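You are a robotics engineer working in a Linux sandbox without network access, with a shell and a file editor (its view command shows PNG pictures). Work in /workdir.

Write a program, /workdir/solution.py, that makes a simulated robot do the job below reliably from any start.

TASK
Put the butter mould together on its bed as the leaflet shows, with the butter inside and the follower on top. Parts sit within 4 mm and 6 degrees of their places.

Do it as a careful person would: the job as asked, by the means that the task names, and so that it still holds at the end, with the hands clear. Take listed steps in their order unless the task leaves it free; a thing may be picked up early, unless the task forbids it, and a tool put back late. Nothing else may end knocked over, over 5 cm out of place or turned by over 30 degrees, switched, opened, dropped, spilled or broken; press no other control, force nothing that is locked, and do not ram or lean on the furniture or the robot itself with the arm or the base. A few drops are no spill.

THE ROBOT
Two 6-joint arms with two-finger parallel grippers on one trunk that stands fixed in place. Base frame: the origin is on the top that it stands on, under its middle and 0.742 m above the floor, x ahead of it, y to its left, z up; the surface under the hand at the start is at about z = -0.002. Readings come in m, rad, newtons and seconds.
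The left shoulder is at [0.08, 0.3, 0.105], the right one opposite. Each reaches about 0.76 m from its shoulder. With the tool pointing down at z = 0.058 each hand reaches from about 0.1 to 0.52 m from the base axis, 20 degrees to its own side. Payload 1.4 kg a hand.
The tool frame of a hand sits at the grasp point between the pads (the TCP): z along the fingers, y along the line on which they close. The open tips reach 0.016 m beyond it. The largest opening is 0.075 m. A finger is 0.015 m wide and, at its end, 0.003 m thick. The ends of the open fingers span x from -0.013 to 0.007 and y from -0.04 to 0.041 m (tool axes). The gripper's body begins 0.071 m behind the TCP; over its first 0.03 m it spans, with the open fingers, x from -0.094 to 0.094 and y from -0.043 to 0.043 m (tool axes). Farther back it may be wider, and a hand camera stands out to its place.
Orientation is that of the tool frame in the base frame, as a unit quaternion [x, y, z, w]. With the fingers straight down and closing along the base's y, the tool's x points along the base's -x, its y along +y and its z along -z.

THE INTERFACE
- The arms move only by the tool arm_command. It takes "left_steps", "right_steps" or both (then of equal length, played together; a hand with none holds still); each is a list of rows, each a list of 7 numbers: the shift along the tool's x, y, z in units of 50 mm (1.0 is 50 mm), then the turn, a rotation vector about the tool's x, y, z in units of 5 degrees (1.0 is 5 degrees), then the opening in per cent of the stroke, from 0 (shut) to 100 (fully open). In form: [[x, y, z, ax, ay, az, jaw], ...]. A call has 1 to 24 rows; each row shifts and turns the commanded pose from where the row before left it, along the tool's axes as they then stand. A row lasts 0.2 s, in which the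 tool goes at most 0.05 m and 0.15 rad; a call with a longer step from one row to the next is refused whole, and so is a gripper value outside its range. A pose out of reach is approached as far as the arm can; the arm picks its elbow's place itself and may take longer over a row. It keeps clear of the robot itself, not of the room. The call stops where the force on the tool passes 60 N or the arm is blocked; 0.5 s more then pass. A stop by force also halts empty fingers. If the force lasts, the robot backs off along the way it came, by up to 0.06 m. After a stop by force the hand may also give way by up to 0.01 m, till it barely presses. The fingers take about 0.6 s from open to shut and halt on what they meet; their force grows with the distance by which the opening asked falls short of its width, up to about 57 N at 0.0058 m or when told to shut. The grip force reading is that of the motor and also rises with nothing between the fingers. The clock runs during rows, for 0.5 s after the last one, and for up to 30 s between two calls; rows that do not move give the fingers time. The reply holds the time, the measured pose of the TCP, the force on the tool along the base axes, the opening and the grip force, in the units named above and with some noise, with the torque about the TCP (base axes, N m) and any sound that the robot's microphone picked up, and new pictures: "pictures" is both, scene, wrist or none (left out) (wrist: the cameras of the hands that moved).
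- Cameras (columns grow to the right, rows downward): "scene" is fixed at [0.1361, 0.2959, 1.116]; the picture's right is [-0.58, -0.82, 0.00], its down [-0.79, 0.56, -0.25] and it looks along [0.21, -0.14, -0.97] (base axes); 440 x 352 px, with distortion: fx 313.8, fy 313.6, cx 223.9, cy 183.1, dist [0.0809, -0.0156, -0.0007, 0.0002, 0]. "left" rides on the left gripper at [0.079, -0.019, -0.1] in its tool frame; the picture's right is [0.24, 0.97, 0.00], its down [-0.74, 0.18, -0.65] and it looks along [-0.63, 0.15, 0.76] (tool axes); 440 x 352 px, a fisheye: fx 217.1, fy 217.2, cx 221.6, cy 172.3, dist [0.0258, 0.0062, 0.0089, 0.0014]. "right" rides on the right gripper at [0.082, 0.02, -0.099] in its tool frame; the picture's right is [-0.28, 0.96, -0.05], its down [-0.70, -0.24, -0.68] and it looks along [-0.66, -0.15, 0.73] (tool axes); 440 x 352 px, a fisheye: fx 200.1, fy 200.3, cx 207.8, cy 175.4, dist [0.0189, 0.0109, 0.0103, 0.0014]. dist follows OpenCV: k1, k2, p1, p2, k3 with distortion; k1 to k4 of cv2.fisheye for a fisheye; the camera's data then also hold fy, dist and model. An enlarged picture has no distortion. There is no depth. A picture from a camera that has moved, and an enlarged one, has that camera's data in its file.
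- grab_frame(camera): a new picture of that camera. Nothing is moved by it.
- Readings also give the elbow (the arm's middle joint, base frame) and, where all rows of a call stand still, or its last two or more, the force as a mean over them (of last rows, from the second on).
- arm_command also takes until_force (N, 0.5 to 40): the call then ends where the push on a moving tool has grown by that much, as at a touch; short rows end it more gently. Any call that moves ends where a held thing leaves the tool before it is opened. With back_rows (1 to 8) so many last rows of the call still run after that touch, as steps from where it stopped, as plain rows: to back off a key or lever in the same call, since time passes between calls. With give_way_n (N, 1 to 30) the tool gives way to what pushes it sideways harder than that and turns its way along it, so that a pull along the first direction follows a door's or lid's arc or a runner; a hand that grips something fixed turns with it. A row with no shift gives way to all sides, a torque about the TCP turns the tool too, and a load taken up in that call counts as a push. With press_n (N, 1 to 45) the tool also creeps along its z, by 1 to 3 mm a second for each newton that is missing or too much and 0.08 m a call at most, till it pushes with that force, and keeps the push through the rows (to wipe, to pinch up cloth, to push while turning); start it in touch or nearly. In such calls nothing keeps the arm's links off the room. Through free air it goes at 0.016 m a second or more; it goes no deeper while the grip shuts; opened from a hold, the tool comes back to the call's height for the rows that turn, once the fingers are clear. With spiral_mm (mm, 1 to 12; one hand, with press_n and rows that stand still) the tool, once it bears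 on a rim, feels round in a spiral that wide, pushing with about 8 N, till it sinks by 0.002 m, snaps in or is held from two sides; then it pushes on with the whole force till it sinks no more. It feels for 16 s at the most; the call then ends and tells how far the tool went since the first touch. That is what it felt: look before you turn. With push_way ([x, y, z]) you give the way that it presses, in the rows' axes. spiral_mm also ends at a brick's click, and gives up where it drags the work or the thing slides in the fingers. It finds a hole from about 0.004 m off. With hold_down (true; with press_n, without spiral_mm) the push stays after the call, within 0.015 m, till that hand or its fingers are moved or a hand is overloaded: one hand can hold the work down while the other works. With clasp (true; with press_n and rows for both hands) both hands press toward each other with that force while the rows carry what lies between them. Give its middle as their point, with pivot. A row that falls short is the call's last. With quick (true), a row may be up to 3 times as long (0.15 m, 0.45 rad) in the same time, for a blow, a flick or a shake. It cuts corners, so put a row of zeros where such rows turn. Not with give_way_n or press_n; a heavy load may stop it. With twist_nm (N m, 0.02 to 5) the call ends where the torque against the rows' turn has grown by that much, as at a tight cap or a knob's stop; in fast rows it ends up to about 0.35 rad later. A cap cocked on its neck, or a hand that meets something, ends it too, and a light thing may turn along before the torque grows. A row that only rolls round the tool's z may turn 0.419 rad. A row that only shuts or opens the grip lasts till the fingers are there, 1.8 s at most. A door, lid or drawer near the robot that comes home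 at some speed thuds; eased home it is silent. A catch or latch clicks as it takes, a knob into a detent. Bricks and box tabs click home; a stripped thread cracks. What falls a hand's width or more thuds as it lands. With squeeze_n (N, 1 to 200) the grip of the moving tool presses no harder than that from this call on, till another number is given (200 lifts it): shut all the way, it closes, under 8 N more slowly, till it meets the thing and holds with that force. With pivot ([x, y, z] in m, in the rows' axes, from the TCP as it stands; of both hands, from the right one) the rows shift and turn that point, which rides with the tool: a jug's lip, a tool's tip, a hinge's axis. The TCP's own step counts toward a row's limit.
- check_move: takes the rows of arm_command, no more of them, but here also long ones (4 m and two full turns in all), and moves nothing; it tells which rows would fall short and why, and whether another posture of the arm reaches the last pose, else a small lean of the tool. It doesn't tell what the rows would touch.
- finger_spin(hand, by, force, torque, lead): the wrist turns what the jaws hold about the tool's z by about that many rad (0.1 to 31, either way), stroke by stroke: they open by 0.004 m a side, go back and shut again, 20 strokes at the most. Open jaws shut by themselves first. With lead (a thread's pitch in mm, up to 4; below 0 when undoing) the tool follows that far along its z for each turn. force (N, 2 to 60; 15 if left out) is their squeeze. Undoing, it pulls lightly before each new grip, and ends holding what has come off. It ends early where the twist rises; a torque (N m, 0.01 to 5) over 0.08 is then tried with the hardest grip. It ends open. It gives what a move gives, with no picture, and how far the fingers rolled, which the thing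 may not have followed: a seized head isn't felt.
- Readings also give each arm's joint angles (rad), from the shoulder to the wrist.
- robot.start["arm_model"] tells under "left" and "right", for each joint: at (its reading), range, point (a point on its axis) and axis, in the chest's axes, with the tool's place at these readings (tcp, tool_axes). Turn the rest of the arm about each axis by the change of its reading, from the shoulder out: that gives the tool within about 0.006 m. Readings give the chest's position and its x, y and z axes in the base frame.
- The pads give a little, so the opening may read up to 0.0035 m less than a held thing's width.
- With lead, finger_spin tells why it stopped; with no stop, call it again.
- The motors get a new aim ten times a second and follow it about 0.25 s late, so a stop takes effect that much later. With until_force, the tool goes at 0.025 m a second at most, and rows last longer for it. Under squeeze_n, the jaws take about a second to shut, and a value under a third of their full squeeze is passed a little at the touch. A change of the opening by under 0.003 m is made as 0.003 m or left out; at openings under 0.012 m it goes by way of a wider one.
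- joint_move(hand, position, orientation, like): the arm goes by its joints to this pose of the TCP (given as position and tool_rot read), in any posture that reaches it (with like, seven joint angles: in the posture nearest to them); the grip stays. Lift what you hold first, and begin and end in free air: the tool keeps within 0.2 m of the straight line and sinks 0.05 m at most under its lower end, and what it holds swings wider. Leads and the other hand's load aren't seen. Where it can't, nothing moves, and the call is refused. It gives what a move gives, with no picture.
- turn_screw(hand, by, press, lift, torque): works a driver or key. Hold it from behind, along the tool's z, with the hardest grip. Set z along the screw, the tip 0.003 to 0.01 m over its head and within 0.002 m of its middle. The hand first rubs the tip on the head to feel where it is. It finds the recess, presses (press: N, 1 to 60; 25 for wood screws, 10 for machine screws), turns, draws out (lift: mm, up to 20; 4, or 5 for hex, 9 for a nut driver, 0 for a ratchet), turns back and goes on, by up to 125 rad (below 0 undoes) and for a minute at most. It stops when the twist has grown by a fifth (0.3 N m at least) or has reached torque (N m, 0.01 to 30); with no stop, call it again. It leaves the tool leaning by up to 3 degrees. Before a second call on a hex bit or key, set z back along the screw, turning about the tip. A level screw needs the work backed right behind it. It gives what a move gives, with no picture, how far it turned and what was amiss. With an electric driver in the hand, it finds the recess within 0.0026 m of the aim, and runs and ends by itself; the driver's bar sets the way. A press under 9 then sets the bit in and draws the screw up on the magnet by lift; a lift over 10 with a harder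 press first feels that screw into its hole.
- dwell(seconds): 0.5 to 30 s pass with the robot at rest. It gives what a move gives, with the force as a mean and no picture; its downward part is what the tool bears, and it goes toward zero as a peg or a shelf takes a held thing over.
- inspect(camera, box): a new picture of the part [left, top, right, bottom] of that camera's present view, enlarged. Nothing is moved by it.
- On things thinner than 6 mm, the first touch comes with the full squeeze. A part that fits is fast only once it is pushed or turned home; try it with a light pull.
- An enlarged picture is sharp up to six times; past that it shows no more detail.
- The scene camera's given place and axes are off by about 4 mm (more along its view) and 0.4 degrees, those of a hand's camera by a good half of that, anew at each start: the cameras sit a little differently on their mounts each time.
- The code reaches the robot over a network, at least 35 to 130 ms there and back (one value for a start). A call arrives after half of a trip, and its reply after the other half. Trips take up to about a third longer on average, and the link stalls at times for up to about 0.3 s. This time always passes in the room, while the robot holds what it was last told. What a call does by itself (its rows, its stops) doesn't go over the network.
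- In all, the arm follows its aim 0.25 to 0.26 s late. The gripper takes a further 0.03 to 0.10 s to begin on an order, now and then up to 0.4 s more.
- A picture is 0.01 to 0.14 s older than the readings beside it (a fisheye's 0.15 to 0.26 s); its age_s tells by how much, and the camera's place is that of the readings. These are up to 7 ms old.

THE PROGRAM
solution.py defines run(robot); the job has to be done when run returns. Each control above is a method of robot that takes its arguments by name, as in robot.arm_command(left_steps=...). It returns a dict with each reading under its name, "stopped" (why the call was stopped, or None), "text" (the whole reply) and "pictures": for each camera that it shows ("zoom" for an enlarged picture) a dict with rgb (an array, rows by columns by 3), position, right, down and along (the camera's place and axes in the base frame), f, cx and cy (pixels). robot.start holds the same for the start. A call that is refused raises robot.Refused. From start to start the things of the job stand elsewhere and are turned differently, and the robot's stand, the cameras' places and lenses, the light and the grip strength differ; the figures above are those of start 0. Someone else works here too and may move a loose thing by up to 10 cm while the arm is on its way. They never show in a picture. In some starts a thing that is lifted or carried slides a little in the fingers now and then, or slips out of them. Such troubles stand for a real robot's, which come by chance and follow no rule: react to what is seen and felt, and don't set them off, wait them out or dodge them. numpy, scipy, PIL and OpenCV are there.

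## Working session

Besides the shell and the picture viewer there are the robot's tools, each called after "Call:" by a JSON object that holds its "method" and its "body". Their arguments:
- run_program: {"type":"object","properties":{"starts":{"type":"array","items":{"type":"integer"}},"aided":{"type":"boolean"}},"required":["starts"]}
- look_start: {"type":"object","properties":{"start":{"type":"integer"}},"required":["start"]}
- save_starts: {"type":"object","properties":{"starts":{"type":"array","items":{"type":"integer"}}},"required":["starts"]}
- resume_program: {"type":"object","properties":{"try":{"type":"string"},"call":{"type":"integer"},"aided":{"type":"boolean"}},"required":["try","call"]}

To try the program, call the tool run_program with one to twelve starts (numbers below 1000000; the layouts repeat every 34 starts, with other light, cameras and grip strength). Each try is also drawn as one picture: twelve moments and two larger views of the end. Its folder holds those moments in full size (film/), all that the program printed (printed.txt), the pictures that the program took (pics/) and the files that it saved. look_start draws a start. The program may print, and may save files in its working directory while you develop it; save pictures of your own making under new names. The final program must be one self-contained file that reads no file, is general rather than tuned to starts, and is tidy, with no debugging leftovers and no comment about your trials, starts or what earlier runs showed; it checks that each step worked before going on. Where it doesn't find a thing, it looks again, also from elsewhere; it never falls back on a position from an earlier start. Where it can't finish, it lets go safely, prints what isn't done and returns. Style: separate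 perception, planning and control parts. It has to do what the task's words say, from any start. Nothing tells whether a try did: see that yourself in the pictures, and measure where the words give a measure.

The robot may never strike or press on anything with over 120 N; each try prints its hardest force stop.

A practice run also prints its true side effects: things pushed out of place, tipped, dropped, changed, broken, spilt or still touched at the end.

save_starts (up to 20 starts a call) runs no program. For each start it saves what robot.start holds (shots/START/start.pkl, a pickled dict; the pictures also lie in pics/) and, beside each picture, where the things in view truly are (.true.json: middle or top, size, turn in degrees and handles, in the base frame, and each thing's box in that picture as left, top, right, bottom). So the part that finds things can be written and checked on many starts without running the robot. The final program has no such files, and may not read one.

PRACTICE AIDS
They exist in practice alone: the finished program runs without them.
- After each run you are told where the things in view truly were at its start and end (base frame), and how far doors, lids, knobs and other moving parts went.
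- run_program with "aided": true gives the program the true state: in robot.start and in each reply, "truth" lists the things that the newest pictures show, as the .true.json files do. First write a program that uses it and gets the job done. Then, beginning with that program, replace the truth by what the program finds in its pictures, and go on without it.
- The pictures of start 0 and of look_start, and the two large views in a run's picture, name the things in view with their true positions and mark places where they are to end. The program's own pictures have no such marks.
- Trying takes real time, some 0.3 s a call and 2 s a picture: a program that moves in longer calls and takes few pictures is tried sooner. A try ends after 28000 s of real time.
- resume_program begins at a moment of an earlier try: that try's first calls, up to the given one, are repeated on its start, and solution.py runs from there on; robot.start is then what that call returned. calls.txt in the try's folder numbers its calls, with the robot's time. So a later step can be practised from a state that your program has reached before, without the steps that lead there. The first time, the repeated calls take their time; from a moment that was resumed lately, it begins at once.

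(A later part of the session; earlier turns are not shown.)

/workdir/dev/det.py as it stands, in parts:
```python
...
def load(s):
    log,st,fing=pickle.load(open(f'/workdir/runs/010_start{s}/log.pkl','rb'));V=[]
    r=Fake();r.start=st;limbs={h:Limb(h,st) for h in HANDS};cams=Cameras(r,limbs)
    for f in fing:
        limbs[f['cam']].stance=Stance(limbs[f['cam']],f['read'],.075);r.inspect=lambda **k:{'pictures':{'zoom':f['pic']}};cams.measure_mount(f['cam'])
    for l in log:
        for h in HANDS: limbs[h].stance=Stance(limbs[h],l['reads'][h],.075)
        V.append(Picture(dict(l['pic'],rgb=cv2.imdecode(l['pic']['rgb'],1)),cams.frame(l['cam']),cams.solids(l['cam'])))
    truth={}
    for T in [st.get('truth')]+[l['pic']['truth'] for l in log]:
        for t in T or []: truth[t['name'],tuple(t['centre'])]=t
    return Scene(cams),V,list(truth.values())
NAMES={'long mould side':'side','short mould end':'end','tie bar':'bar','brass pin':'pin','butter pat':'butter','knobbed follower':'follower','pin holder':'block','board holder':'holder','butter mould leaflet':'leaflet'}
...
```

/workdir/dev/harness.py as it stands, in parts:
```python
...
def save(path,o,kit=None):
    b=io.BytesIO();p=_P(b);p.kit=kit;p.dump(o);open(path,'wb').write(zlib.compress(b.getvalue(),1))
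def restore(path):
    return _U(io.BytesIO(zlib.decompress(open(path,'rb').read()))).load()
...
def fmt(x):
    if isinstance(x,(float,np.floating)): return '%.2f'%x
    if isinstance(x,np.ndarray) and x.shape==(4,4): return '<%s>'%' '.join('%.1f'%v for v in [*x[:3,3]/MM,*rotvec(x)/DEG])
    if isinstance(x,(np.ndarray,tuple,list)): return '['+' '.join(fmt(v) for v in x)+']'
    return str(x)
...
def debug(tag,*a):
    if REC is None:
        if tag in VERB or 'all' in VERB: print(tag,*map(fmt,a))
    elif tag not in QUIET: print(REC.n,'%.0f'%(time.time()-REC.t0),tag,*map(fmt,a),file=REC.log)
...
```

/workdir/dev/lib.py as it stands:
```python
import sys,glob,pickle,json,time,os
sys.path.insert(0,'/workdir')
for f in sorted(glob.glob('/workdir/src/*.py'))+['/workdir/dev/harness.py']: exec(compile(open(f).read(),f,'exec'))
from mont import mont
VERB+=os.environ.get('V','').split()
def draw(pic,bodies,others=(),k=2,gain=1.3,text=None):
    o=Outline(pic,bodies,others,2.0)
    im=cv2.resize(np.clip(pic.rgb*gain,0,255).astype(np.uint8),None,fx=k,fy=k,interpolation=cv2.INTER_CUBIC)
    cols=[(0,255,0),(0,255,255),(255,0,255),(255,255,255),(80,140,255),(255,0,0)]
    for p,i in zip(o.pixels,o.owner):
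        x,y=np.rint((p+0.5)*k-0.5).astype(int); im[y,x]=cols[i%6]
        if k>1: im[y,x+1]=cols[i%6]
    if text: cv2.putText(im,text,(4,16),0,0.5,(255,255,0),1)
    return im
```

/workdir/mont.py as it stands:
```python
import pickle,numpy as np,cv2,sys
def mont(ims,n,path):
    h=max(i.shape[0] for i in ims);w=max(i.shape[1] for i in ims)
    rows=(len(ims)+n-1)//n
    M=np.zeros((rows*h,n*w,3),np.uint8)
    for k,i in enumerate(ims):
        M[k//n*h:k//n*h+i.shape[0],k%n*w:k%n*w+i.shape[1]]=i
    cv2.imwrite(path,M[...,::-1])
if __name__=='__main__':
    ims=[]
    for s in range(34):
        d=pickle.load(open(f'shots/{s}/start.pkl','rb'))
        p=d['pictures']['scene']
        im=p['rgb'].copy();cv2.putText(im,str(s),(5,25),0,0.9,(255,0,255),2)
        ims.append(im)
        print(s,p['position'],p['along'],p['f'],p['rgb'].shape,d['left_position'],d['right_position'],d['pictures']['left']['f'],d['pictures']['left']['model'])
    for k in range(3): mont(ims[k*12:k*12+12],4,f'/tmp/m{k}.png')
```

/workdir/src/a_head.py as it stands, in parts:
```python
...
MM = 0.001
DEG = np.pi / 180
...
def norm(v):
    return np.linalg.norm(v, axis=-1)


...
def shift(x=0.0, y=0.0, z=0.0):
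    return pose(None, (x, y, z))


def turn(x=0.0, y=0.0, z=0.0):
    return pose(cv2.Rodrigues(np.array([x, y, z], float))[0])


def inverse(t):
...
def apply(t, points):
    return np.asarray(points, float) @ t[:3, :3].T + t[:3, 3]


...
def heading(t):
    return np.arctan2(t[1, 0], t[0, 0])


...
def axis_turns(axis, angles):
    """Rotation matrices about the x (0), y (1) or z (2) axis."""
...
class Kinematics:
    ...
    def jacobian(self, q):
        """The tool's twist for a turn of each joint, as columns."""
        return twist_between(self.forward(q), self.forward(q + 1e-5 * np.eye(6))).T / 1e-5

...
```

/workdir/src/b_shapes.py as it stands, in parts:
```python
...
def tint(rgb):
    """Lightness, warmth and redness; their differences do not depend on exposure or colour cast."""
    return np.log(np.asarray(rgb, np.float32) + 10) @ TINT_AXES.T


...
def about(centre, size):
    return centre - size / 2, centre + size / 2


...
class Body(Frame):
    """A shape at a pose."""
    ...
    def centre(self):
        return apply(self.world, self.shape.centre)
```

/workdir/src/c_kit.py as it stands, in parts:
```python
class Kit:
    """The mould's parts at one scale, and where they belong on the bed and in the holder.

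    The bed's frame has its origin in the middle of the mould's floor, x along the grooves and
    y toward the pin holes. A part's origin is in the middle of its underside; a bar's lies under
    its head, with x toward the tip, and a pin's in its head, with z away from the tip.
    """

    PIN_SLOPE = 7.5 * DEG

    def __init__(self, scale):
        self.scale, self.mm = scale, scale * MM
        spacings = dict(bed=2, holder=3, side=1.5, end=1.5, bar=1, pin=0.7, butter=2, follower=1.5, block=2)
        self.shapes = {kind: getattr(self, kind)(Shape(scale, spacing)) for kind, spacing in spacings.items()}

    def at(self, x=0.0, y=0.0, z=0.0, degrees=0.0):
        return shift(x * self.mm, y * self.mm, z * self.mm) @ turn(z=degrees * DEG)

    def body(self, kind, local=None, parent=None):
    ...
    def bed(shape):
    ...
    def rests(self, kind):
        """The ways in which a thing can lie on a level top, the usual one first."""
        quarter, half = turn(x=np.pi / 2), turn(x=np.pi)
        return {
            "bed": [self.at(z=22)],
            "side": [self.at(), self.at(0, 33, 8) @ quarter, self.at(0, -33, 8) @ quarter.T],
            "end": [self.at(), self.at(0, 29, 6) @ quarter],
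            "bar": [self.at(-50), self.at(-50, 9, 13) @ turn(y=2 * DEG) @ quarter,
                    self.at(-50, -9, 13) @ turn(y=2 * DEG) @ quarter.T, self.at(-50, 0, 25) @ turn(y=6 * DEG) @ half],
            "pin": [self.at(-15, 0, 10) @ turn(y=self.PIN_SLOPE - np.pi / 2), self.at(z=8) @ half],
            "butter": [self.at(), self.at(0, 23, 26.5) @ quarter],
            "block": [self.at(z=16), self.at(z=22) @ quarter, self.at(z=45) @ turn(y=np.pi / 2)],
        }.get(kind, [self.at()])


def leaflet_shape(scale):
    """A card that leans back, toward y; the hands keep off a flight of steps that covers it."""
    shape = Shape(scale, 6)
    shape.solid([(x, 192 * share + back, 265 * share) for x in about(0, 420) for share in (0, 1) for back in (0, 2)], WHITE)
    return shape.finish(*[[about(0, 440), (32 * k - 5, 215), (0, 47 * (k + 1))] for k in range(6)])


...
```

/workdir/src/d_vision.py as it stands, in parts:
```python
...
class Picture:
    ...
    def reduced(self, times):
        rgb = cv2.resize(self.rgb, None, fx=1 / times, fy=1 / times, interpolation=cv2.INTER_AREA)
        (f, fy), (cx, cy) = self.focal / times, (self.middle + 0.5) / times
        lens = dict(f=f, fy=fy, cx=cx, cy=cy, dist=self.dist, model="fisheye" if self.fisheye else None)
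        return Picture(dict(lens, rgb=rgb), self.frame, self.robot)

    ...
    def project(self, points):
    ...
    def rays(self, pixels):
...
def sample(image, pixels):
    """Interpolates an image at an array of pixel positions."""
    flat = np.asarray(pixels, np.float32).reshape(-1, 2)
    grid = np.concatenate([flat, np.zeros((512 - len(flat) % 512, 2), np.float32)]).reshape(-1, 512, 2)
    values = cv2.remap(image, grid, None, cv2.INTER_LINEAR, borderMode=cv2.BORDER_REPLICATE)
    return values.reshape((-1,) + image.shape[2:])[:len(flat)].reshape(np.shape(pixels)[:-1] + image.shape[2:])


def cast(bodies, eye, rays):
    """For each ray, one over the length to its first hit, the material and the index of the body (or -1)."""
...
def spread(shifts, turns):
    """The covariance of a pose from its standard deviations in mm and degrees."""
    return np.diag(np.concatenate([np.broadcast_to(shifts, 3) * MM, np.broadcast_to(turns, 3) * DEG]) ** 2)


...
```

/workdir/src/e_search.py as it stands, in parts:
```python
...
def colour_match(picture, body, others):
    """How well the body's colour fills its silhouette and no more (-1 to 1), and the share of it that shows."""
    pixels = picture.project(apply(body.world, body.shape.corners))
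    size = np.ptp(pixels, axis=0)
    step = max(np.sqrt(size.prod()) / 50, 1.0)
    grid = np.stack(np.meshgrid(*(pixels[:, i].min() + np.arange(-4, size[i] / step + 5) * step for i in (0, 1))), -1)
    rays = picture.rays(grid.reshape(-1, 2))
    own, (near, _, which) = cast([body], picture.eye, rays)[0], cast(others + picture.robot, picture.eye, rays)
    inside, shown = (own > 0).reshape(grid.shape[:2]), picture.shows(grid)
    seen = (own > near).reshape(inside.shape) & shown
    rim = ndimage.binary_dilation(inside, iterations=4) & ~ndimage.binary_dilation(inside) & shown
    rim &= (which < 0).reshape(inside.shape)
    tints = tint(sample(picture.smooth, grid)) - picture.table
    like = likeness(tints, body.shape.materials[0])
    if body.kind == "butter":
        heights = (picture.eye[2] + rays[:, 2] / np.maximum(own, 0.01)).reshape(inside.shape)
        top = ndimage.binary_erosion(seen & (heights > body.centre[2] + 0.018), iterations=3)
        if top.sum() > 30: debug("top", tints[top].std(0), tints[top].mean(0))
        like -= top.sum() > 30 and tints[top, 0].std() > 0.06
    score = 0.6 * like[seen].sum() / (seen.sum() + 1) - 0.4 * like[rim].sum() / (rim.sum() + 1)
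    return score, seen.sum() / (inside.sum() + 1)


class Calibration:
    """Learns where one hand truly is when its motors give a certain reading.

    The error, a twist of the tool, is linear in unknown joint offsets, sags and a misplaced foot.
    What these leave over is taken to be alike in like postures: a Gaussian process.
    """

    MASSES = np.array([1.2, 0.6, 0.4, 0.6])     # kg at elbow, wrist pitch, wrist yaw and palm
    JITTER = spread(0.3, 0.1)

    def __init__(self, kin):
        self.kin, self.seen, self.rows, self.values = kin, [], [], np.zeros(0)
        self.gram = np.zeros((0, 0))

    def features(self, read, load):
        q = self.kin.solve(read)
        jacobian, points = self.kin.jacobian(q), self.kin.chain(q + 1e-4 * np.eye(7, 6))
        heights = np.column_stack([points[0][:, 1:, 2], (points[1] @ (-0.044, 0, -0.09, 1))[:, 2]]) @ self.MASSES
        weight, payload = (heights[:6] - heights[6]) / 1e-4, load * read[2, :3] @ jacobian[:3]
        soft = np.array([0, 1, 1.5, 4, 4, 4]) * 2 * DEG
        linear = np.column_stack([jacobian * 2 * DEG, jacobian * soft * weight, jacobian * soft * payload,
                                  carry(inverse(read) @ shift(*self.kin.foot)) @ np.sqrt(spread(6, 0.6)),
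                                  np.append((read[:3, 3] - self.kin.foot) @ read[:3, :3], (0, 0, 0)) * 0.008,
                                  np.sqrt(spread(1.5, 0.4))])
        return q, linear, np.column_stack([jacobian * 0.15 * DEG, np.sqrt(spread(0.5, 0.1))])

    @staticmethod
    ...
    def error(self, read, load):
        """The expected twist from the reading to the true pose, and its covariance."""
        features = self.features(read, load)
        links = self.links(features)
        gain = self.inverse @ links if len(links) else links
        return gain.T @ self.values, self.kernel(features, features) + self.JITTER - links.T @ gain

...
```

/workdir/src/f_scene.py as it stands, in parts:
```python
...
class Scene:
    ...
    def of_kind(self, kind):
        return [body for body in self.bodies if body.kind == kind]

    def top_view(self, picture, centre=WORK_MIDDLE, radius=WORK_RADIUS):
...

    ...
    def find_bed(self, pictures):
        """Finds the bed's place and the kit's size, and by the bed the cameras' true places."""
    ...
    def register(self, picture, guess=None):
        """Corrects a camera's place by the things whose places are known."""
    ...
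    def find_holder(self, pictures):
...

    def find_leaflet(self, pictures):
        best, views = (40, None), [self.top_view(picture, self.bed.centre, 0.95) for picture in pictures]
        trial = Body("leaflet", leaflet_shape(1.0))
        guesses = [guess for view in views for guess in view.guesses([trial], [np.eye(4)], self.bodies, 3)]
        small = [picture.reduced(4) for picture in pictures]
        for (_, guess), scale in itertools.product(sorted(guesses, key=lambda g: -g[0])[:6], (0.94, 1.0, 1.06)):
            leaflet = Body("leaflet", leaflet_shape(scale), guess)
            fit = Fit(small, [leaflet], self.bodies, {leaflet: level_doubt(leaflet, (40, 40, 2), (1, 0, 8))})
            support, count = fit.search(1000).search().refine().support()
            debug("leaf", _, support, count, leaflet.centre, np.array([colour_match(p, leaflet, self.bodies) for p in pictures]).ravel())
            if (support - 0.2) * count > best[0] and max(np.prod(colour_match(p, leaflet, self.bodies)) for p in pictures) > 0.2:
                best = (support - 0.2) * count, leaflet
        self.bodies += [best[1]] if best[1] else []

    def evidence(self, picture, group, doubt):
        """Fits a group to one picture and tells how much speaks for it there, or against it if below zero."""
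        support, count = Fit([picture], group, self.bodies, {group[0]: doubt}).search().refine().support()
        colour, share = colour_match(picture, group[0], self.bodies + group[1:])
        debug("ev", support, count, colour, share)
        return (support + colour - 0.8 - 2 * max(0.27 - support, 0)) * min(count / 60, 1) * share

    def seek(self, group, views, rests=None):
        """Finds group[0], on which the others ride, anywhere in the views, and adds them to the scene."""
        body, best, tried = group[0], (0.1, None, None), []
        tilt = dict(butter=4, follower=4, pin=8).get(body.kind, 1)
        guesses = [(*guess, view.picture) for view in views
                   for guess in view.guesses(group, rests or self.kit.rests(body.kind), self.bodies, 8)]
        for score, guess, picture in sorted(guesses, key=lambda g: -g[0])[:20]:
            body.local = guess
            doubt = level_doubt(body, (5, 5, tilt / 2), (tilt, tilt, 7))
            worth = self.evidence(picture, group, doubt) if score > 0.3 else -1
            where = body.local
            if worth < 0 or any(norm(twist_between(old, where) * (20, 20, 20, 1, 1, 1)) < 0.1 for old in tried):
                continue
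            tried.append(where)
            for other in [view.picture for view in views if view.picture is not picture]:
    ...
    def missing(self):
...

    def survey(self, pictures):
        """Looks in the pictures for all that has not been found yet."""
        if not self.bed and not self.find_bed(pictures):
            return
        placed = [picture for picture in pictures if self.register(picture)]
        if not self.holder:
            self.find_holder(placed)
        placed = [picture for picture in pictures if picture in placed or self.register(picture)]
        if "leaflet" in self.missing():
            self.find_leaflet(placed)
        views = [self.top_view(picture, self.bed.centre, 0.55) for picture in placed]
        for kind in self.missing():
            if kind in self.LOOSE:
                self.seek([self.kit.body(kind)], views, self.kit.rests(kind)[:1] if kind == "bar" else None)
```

View /tmp/a.png

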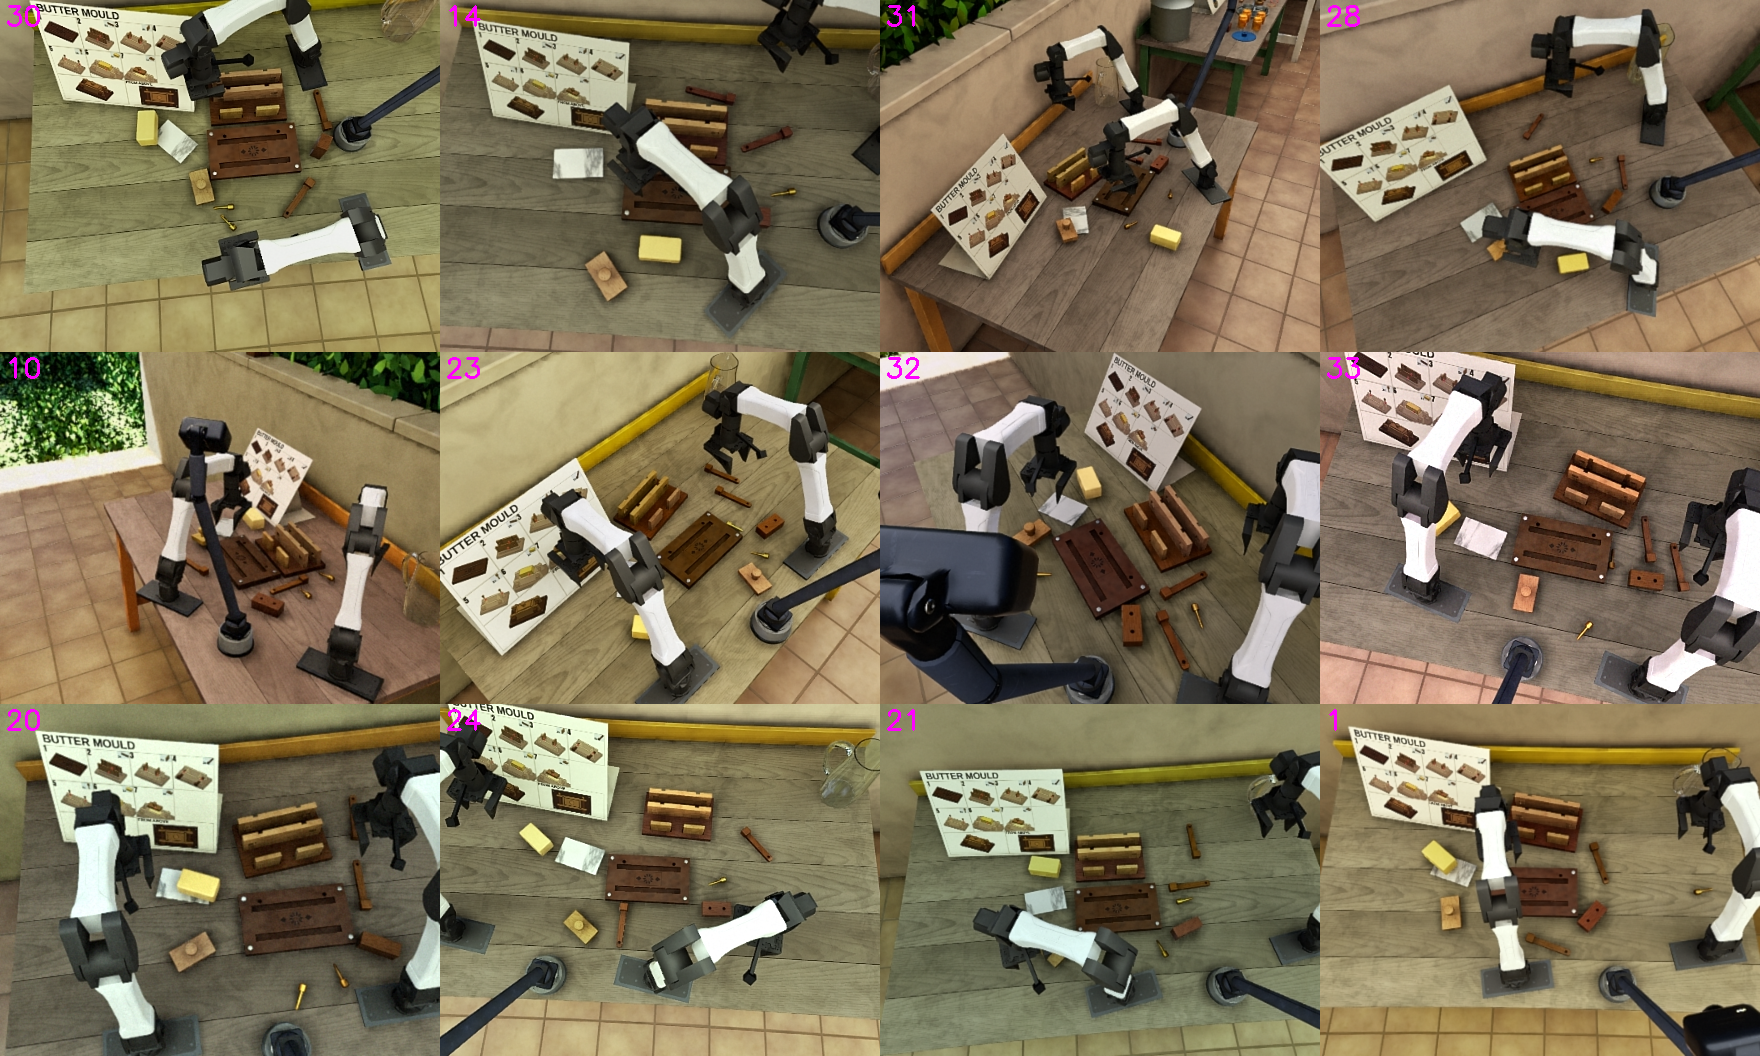

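```bash
cd /workdir && python - <<'EOF'
import re
s=open('src/f_scene.py').read()
a=s.index('    def find_leaflet');b=s.index('    def evidence')
s=s[:a]+'''    def find_leaflet(self, pictures):
        """Breeds places, headings and sizes of the card till it is white inside and not white around."""
        across, along = np.array([-40, -14, -5, 5, 14, 40, 110]), np.linspace(-0.9, 0.9, 7)
        spots = [(sign * (210 - d), 163 + 163 * t, d) for sign in (-1, 1) for d in across for t in along]
        spots += [(210 * t, 163 + sign * (163 - d), d) for sign in (-1, 1) for d in across for t in along]
        x, up, inside = np.array(spots).T
        points = np.column_stack([x, np.where(up > 0, 0.587, 1) * up, 0.81 * np.maximum(up, 0)]) * MM
        maps = []
        for picture in pictures:
            small = picture.reduced(3)
            coarse = np.stack(np.meshgrid(*(np.arange(1.5, n, 4) for n in small.size)), -1)
            free = cast(small.robot + self.bodies, small.eye, small.rays(coarse.reshape(-1, 2)))[2] < 0
            free = cv2.resize(np.float32(free).reshape(coarse.shape[:2]), tuple(small.size)) * small.valid
            white = np.tanh(8 * ((tint(small.rgb) - picture.table) @ (1, -0.8, 0) - 0.36))
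            maps.append((small, np.float32(white * free)))

        def scores(trials):
            turned = np.einsum("nij,pj->npi", axis_turns(2, trials[:, 2]), points) * trials[:, 3, None, None]
            placed = turned + np.column_stack([trials[:, :2], np.full(len(trials), self.level)])[:, None]
            whites = sum(sample(white, small.project(placed)) for small, white in maps)
            return whites @ np.where(inside > 0, 1, -0.7) / len(points) - 4 * (trials[:, 3] - 1) ** 2

        random = np.random.default_rng(0)
        middle = np.array([*self.bed.centre[:2], heading(self.bed.local), 1.0])
        trials = middle + random.uniform(-1, 1, (4000, 4)) * (0.75, 0.75, 0.7, 0.03)
        for width in np.geomspace(1, 0.05, 12):
            trials = trials[np.argsort(-scores(trials))[:30]]
            steps = random.normal(size=(450, 4)) * (0.04, 0.04, 0.15, 0.04) * width
            trials = np.vstack([trials, np.repeat(trials, 15, 0) + steps])
        x, y, angle, scale = trials[0]
        debug("found", "leaflet", scores(trials[:1]), scale)
        if scores(trials[:1])[0] > 0.15:
            self.bodies.append(Body("leaflet", leaflet_shape(scale), shift(x, y, self.level) @ turn(z=angle)))

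'''+s[b:]
s=s.replace('''        if "leaflet" in self.missing():
            self.find_leaflet(placed)
        views = [self.top_view(picture, self.bed.centre, 0.55) for picture in placed]
''','''        views = [self.top_view(picture, self.bed.centre, 0.55) for picture in placed]
        if "leaflet" in self.missing():
            self.find_leaflet(placed)
''')
open('src/f_scene.py','w').write(s)
EOF
mkdir -p sv && cat > /tmp/l.py <<'EOF'
exec(open('/workdir/dev/det.py').read().split("if __name__")[0])
for s in map(int,sys.argv[1:]):
    S,V,truth=load(s);S.find_bed(V);P=[p for p in V if S.register(p)];S.find_holder(P);P=[p for p in V if p in P or S.register(p)]
    [S.top_view(p,S.bed.centre,.55) for p in V]
    print(s,[p in P for p in V]);save(f'sv/pre{s}.pkl',(S,P,truth),S.kit)
EOF
export OMP_NUM_THREADS=1 OPENBLAS_NUM_THREADS=1; python /tmp/l.py 104 107 110 112 115 121 & python /tmp/l.py 126 129 131 132 133 134; wait
cat > /tmp/l2.py <<'EOF'
exec(open('/workdir/dev/lib.py').read())
ims=[]
for s in (104,107,110,112,115,121,126,129,131,132,133,134):
    S,P,truth=restore(f'sv/pre{s}.pkl');t=time.time();S.find_leaflet(P);L=S.of_kind('leaflet')
    print(s,'%.1f'%(time.time()-t),[(fmt((L[0].centre-t['centre'])/MM),fmt(heading(L[0].local)/DEG-t['yaw']),t['size']) for t in truth if 'leaf' in t['name'] and L])
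    p=P[0].reduced(3);im=p.rgb.copy()
    if L: cv2.polylines(im,[cv2.convexHull(np.int32(p.project(apply(L[0].world,L[0].shape.cores))))],True,(255,0,0))
    ims.append(im)
mont(ims,4,'/tmp/a.png')
EOF
V=found python /tmp/l2.py
```

```text
126 [True, True, False, True]
104 [True, True, True, True]Traceback (most recent call last):
  File "/tmp/l.py", line 5, in <module>
    print(s,[p in P for p in V]);save(f'sv/pre{s}.pkl',(S,P,truth),S.kit)
                                 ~~~~^^^^^^^^^^^^^^^^^^^^^^^^^^^^^^^^^^^^
  File "/workdir/dev/harness.py", line 30, in save
    b=io.BytesIO();p=_P(b);p.kit=kit;p.dump(o);open(path,'wb').write(zlib.compress(b.getvalue(),1))
                                     ~~~~~~^^^
AttributeError: Can't get local object 'load.<locals>.<lambda>'
Traceback (most recent call last):
  File "/tmp/l.py", line 5, in <module>
    print(s,[p in P for p in V]);save(f'sv/pre{s}.pkl',(S,P,truth),S.kit)
                                 ~~~~^^^^^^^^^^^^^^^^^^^^^^^^^^^^^^^^^^^^
  File "/workdir/dev/harness.py", line 30, in save
    b=io.BytesIO();p=_P(b);p.kit=kit;p.dump(o);open(path,'wb').write(zlib.compress(b.getvalue(),1))
                                     ~~~~~~^^^
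AttributeError: Can't get local object 'load.<locals>.<lambda>'
Traceback (most recent call last):
  File "/tmp/l2.py", line 4, in <module>
    S,P,truth=restore(f'sv/pre{s}.pkl');t=time.time();S.find_leaflet(P);L=S.of_kind('leaflet')
              ~~~~~~~^^^^^^^^^^^^^^^^^^
  File "/workdir/dev/harness.py", line 32, in restore
    return _U(io.BytesIO(zlib.decompress(open(path,'rb').read()))).load()
                                         ~~~~^^^^^^^^^^^
FileNotFoundError: [Errno 2] No such file or directory: 'sv/pre104.pkl'
```

View /tmp/a.png

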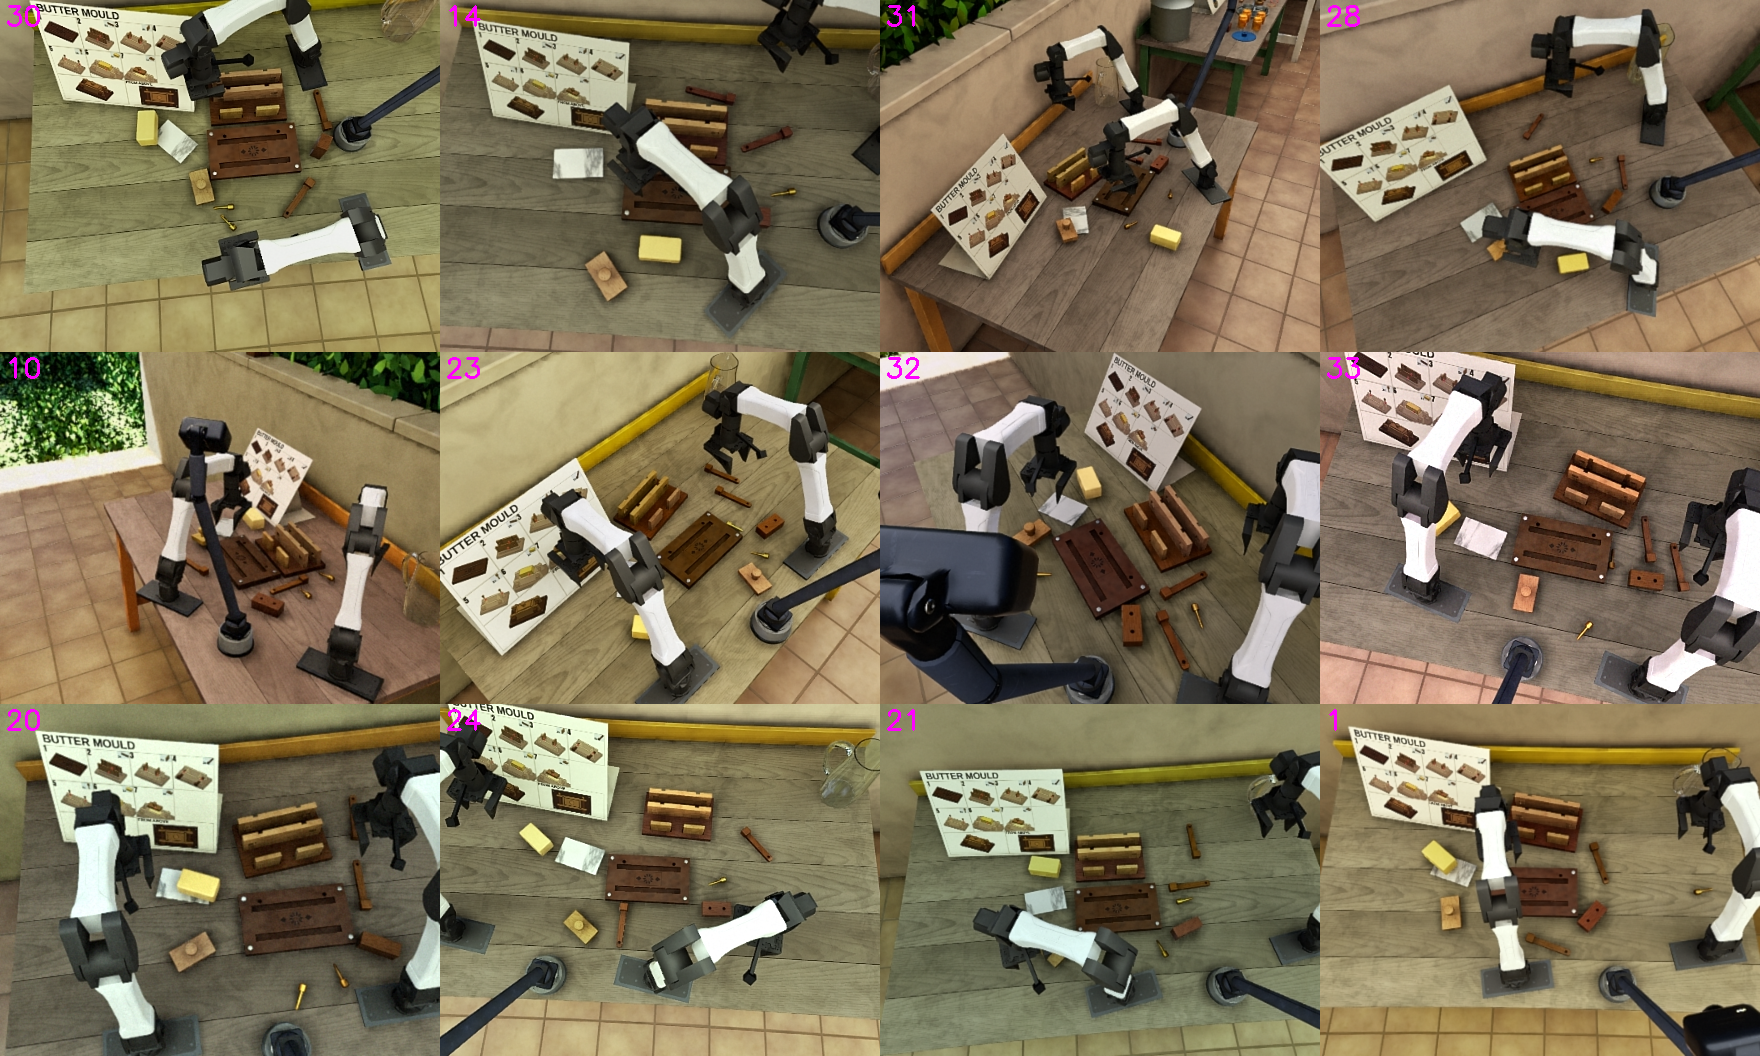

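```bash
cd /workdir && export OMP_NUM_THREADS=1 OPENBLAS_NUM_THREADS=1; sed -i 's/    truth={}/    cams.robot=None;truth={}/' dev/det.py; python /tmp/l.py 104 107 110 112 115 121 & python /tmp/l.py 126 129 131 132 133 134; wait; V=found python /tmp/l2.py
```

```text
126 [True, True, False, True]
129 [True, True, True, True]
131 [True, True, True, True]
132 [True, True, True, True]
133 [True, True, True, True]
134 [True, True, True, True]
104 [True, True, True, True]
107 [True, True, True, True]
110 [True, True, True, True]
112 [True, True, True, True]
115 [True, True, True, True]
121 [True, True, True, True]
found leaflet [0.89] 0.98
104 0.6 [('[-1.29 31.30 0.28]', '1.98', [0.415, 0.19, 0.262])]
found leaflet [1.05] 0.88
107 0.5 [('[-10.08 -3.21 -1.28]', '0.37', [0.388, 0.178, 0.245])]
found leaflet [0.91] 0.94
110 0.5 [('[-13.06 -5.62 -7.83]', '-2.02', [0.422, 0.194, 0.267])]
found leaflet [0.78] 1.02
112 0.5 []
found leaflet [0.09] 1.00
115 0.5 []
found leaflet [0.53] 0.97
121 0.5 [('[-36.82 -1.05 -10.39]', '1.66', [0.447, 0.205, 0.282])]
found leaflet [0.82] 1.03
126 0.4 [('[-36.58 10.39 -3.51]', '-1.13', [0.432, 0.198, 0.273])]
found leaflet [0.83] 0.99
129 0.5 []
found leaflet [0.84] 0.91
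131 0.5 [('[-18.00 7.72 -12.37]', '-0.26', [0.43, 0.197, 0.272])]
found leaflet [0.77] 0.98
132 0.5 [('[6.06 -0.86 -7.84]', '1.65', [0.429, 0.197, 0.271])]
found leaflet [0.55] 0.96
133 0.5 []
found leaflet [0.72] 0.93
134 0.5 []
```

View /tmp/a.png

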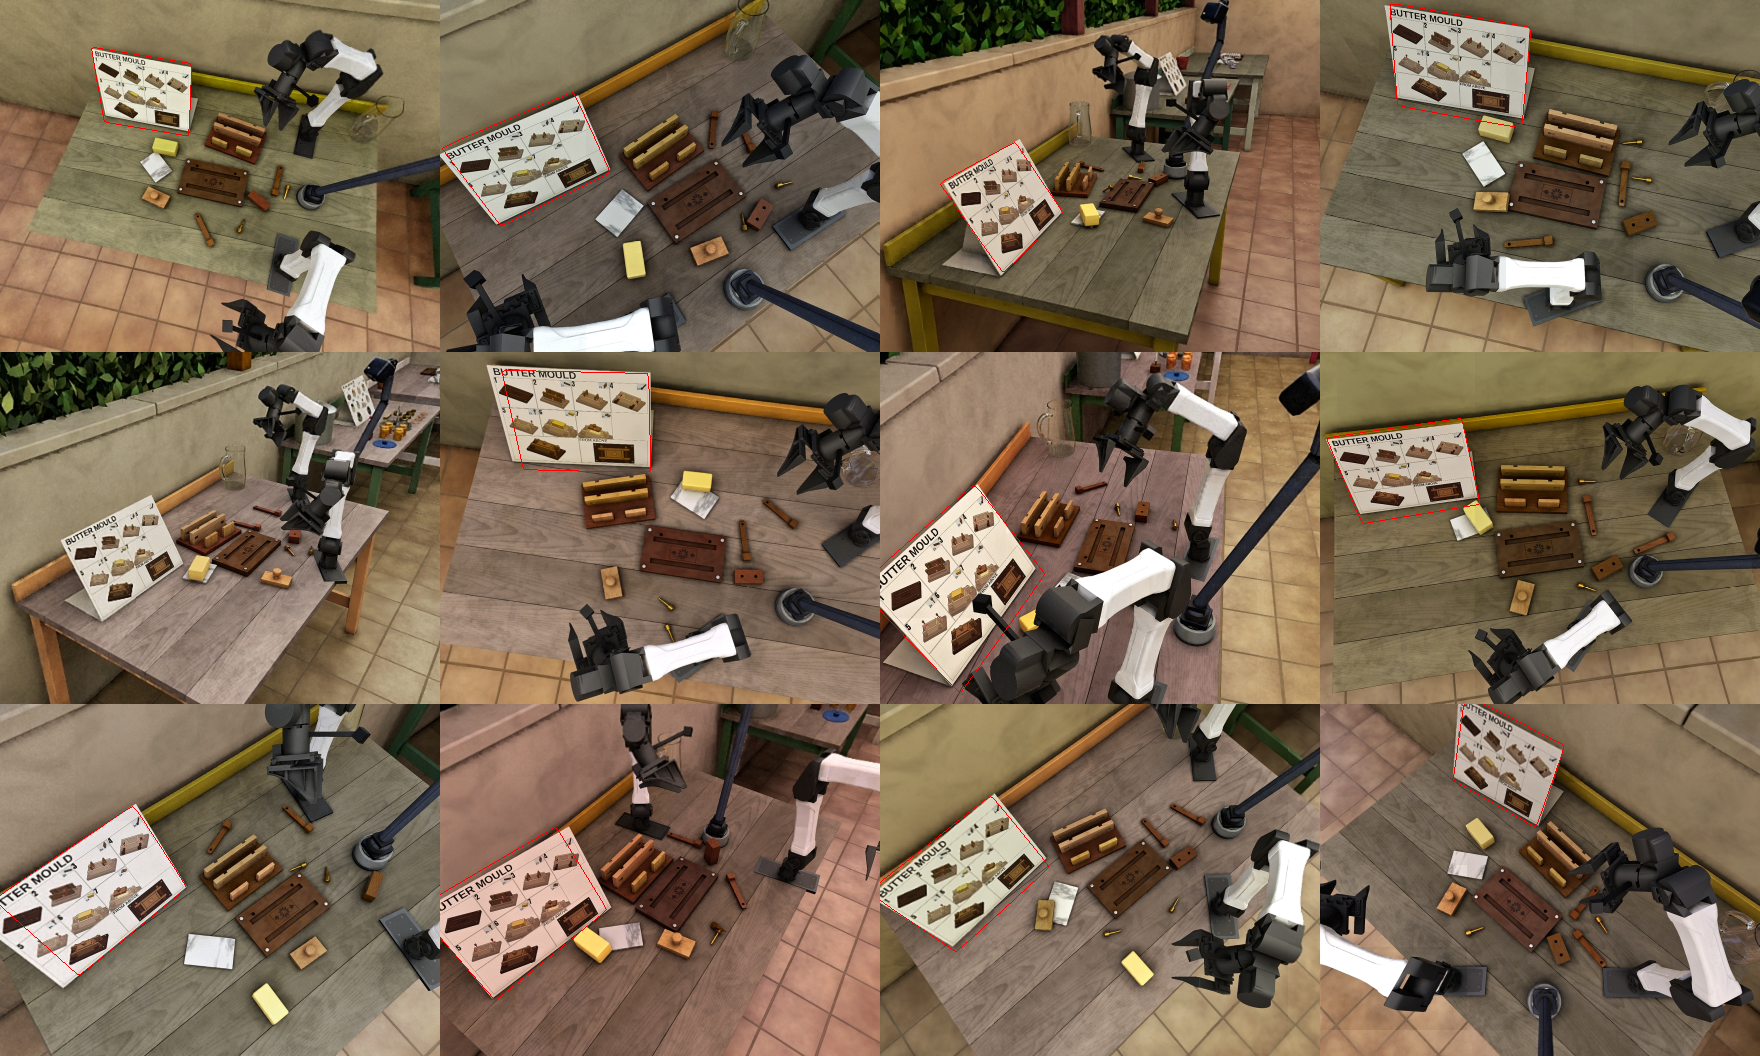

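```bash
cd /workdir && export OMP_NUM_THREADS=1 OPENBLAS_NUM_THREADS=1; python - <<'EOF'
s=open('src/f_scene.py').read()
s=s.replace('''            white = np.tanh(8 * ((tint(small.rgb) - picture.table) @ (1, -0.8, 0) - 0.36))
''','''            white = (tint(small.rgb) - picture.table) @ (1, -0.8, 0)
            white = np.tanh(4 * white / np.clip(np.percentile(white, 98), 0.25, 0.7) - 2)
''')
open('src/f_scene.py','w').write(s)
EOF
cat > /tmp/l3.py <<'EOF'
exec(open('/workdir/dev/lib.py').read())
import textwrap
src=open('src/f_scene.py').read();src=textwrap.dedent(src[src.index('    def find_leaflet'):src.index('    def evidence')])
D=[restore(f'sv/pre{s}.pkl') for s in (104,107,110,115,121,126,131,132)]
for top in (110,130,150,170):
    L=np.hypot(top,265);out=[]
    def debug(t,n,sc,k): out.append([sc[0],k])
    exec(src.replace('163','%.1f'%(L/2)).replace('0.587','%.3f'%(top/L)).replace('0.81','%.3f'%(265/L)))
    for S,P,truth in D:
        find_leaflet(S,P);B=S.of_kind('leaflet');t=[t for t in truth if 'leaf' in t['name']][0]
        out[-1][1]/=t['size'][0]/.42
        out[-1]+=list(apply(inverse(B[0].local),t['centre'])[:2]/MM/(t['size'][0]/.42)) if B else [0,0]
        if B: S.bodies.remove(B[0])
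    print(top);print(np.array(out).T)
EOF
python /tmp/l3.py
```

```text
110
[[  0.94   1.27   0.78   0.93   0.83   0.83   0.94   0.86]
 [  1.04   0.99   0.99   1.03   0.98   1.01   1.     0.98]
 [  9.13  -5.31  -4.96  -0.55 -13.86  10.73   7.11  -1.9 ]
 [ 70.71  90.12  92.14  88.61  86.18  99.12  96.66  89.82]]
130
[[  1.11   1.44   1.07   1.21   0.94   1.03   1.06   1.04]
 [  1.03   1.     1.03   1.03   0.97   1.     1.01   1.  ]
 [  3.41  -2.36   0.8   -2.77 -10.95   4.06   8.4   -4.25]
 [ 93.71  91.17  91.4   89.49  92.19  94.45  94.11  88.33]]
150
[[  1.19   1.51   1.31   1.36   0.96   1.06   1.16   1.13]
 [  1.01   1.     1.01   1.01   0.93   1.02   1.     1.01]
 [  5.58  -0.29   0.31  -3.68 -19.78   6.12   9.49  -1.1 ]
 [ 97.47  93.17  95.25  95.09 103.72  98.01  96.67  90.11]]
170
[[  1.06   1.28   1.11   1.19   0.93   0.94   1.03   0.98]
 [  0.99   0.99   0.99   0.99   0.91   0.99   0.98   0.98]
 [  8.04  -1.95  -1.16  -6.56 -18.92   0.26   4.61  -1.47]
 [104.65 101.89 103.62 103.15 110.29 100.21  98.01  97.95]]
```

```bash
cd /workdir && export OMP_NUM_THREADS=1 OPENBLAS_NUM_THREADS=1; python - <<'EOF'
s=open('src/f_scene.py').read()
s=s.replace('163','153').replace('0.587','0.5').replace('0.81 *','0.866 *').replace('- 4 * (trials[:, 3] - 1) ** 2','- 3 * (trials[:, 3] - 1) ** 2').replace('(0.75, 0.75, 0.7, 0.03)','(0.75, 0.75, 0.7, 0.07)').replace('np.geomspace(1, 0.05, 12)','np.geomspace(1.2, 0.05, 20)')
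open('src/f_scene.py','w').write(s)
s=open('src/c_kit.py').read()
s=s.replace('192 * share + back','153 * share + back').replace('[[about(0, 440), (32 * k - 5, 215), (0, 47 * (k + 1))] for k in range(6)]','[[about(0, 430), (19 * k, 200), (0, 33.5 * (k + 1))] for k in range(8)]')
s=s.replace('''"pin": [self.at(-15, 0, 10) @ turn(y=self.PIN_SLOPE - np.pi / 2), self.at(z=8) @ half],''','''"pin": [self.at(-15, 0, 10) @ turn(y=-82.5 * DEG), self.at(z=8) @ half,
                    self.at(-15, 0, 11) @ turn(y=-110 * DEG), self.at(-15, 0, 26) @ turn(y=-62 * DEG)],''').replace('''    PIN_SLOPE = 7.5 * DEG

''','')
open('src/c_kit.py','w').write(s)
s=open('src/e_search.py').read()
s=s.replace('''        like -= top.sum() > 30 and tints[top, 0].std() > 0.06
''','''        if top.sum() > 30 and tints[top, 0].std() > 0.07:
            return -0.5, seen.sum() / (inside.sum() + 1)
''')
s=s.replace('''    JITTER = spread(0.3, 0.1)
''','''    PLAY = np.array([2.2, 0.6, 0.8, 1.0, 1.3, 1.7]) / 1000
''')
s=s.replace('''        return q, linear, np.column_stack([jacobian * 0.15 * DEG, np.sqrt(spread(0.5, 0.1))])
''','''        jitter = (jacobian * self.PLAY ** 2) @ jacobian.T + spread(0.2, 0.05)
        return q, linear, np.column_stack([jacobian * 0.15 * DEG, np.sqrt(spread(0.5, 0.1))]), jitter
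''').replace('self.JITTER','features[3]')
open('src/e_search.py','w').write(s)
EOF
cat > /tmp/l4.py <<'EOF'
exec(open('/workdir/dev/det.py').read().split("if __name__")[0])
for s in map(int,sys.argv[1:]):
    S,V,truth=load(s);S.survey(V[:3]);m=S.missing()
    if m: S.survey(V)
    else: S.register(V[3])
    print(s,m,S.missing(),*['%s %.0f'%(B[0].kind[:3],min(norm(b.centre-t['centre'])/MM for b in B)) for t in truth for B in [S.of_kind(NAMES.get(t['name']))] if B and B[0].kind not in('side','end')]);save(f'sv/s{s}.pkl',(S,V,truth),S.kit)
EOF
python /tmp/l4.py 104 107 110 112 115 121 & python /tmp/l4.py 126 129 131 132 133 134; wait
```

```text
126 ['butter', 'pin'] ['butter'] bar 8 pin 6 bar 9 pin 9 fol 9 blo 9 lea 25
129 [] [] bar 5 pin 11 bar 3 pin 5 but 11 fol 7 hol 5 blo 4
131 [] [] bar 9 pin 8 bar 9 pin 9 but 9 fol 9 hol 9 blo 9 lea 23
132 ['pin'] ['pin'] bar 2 pin 3 bar 3 pin 31 but 11 fol 5 hol 4 lea 14 blo 3
133 [] [] bar 6 pin 6 bar 7 pin 9 but 7 fol 10 hol 8 blo 6
134 [] []
104 [] [] bar 3 pin 4 bar 5 pin 5 but 6 fol 3 hol 4 blo 5 lea 20
107 ['bar', 'pin'] ['pin'] bar 8 pin 9 bar 8 pin 191 but 8 fol 7 lea 15 blo 8 hol 7
110 ['bar'] ['bar'] bar 5 pin 6 bar 225 pin 5 but 13 fol 4 hol 4 lea 17 blo 4
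112 [] [] bar 8 pin 6 bar 7 pin 5 but 9 fol 10 blo 6 hol 8
115 ['pin'] ['pin'] bar 5 pin 4 bar 6 pin 85 but 4 fol 5 hol 5 blo 4 lea 19
121 [] [] bar 5 pin 6 bar 5 pin 5 but 9 fol 6 hol 7 blo 5 lea 16
```

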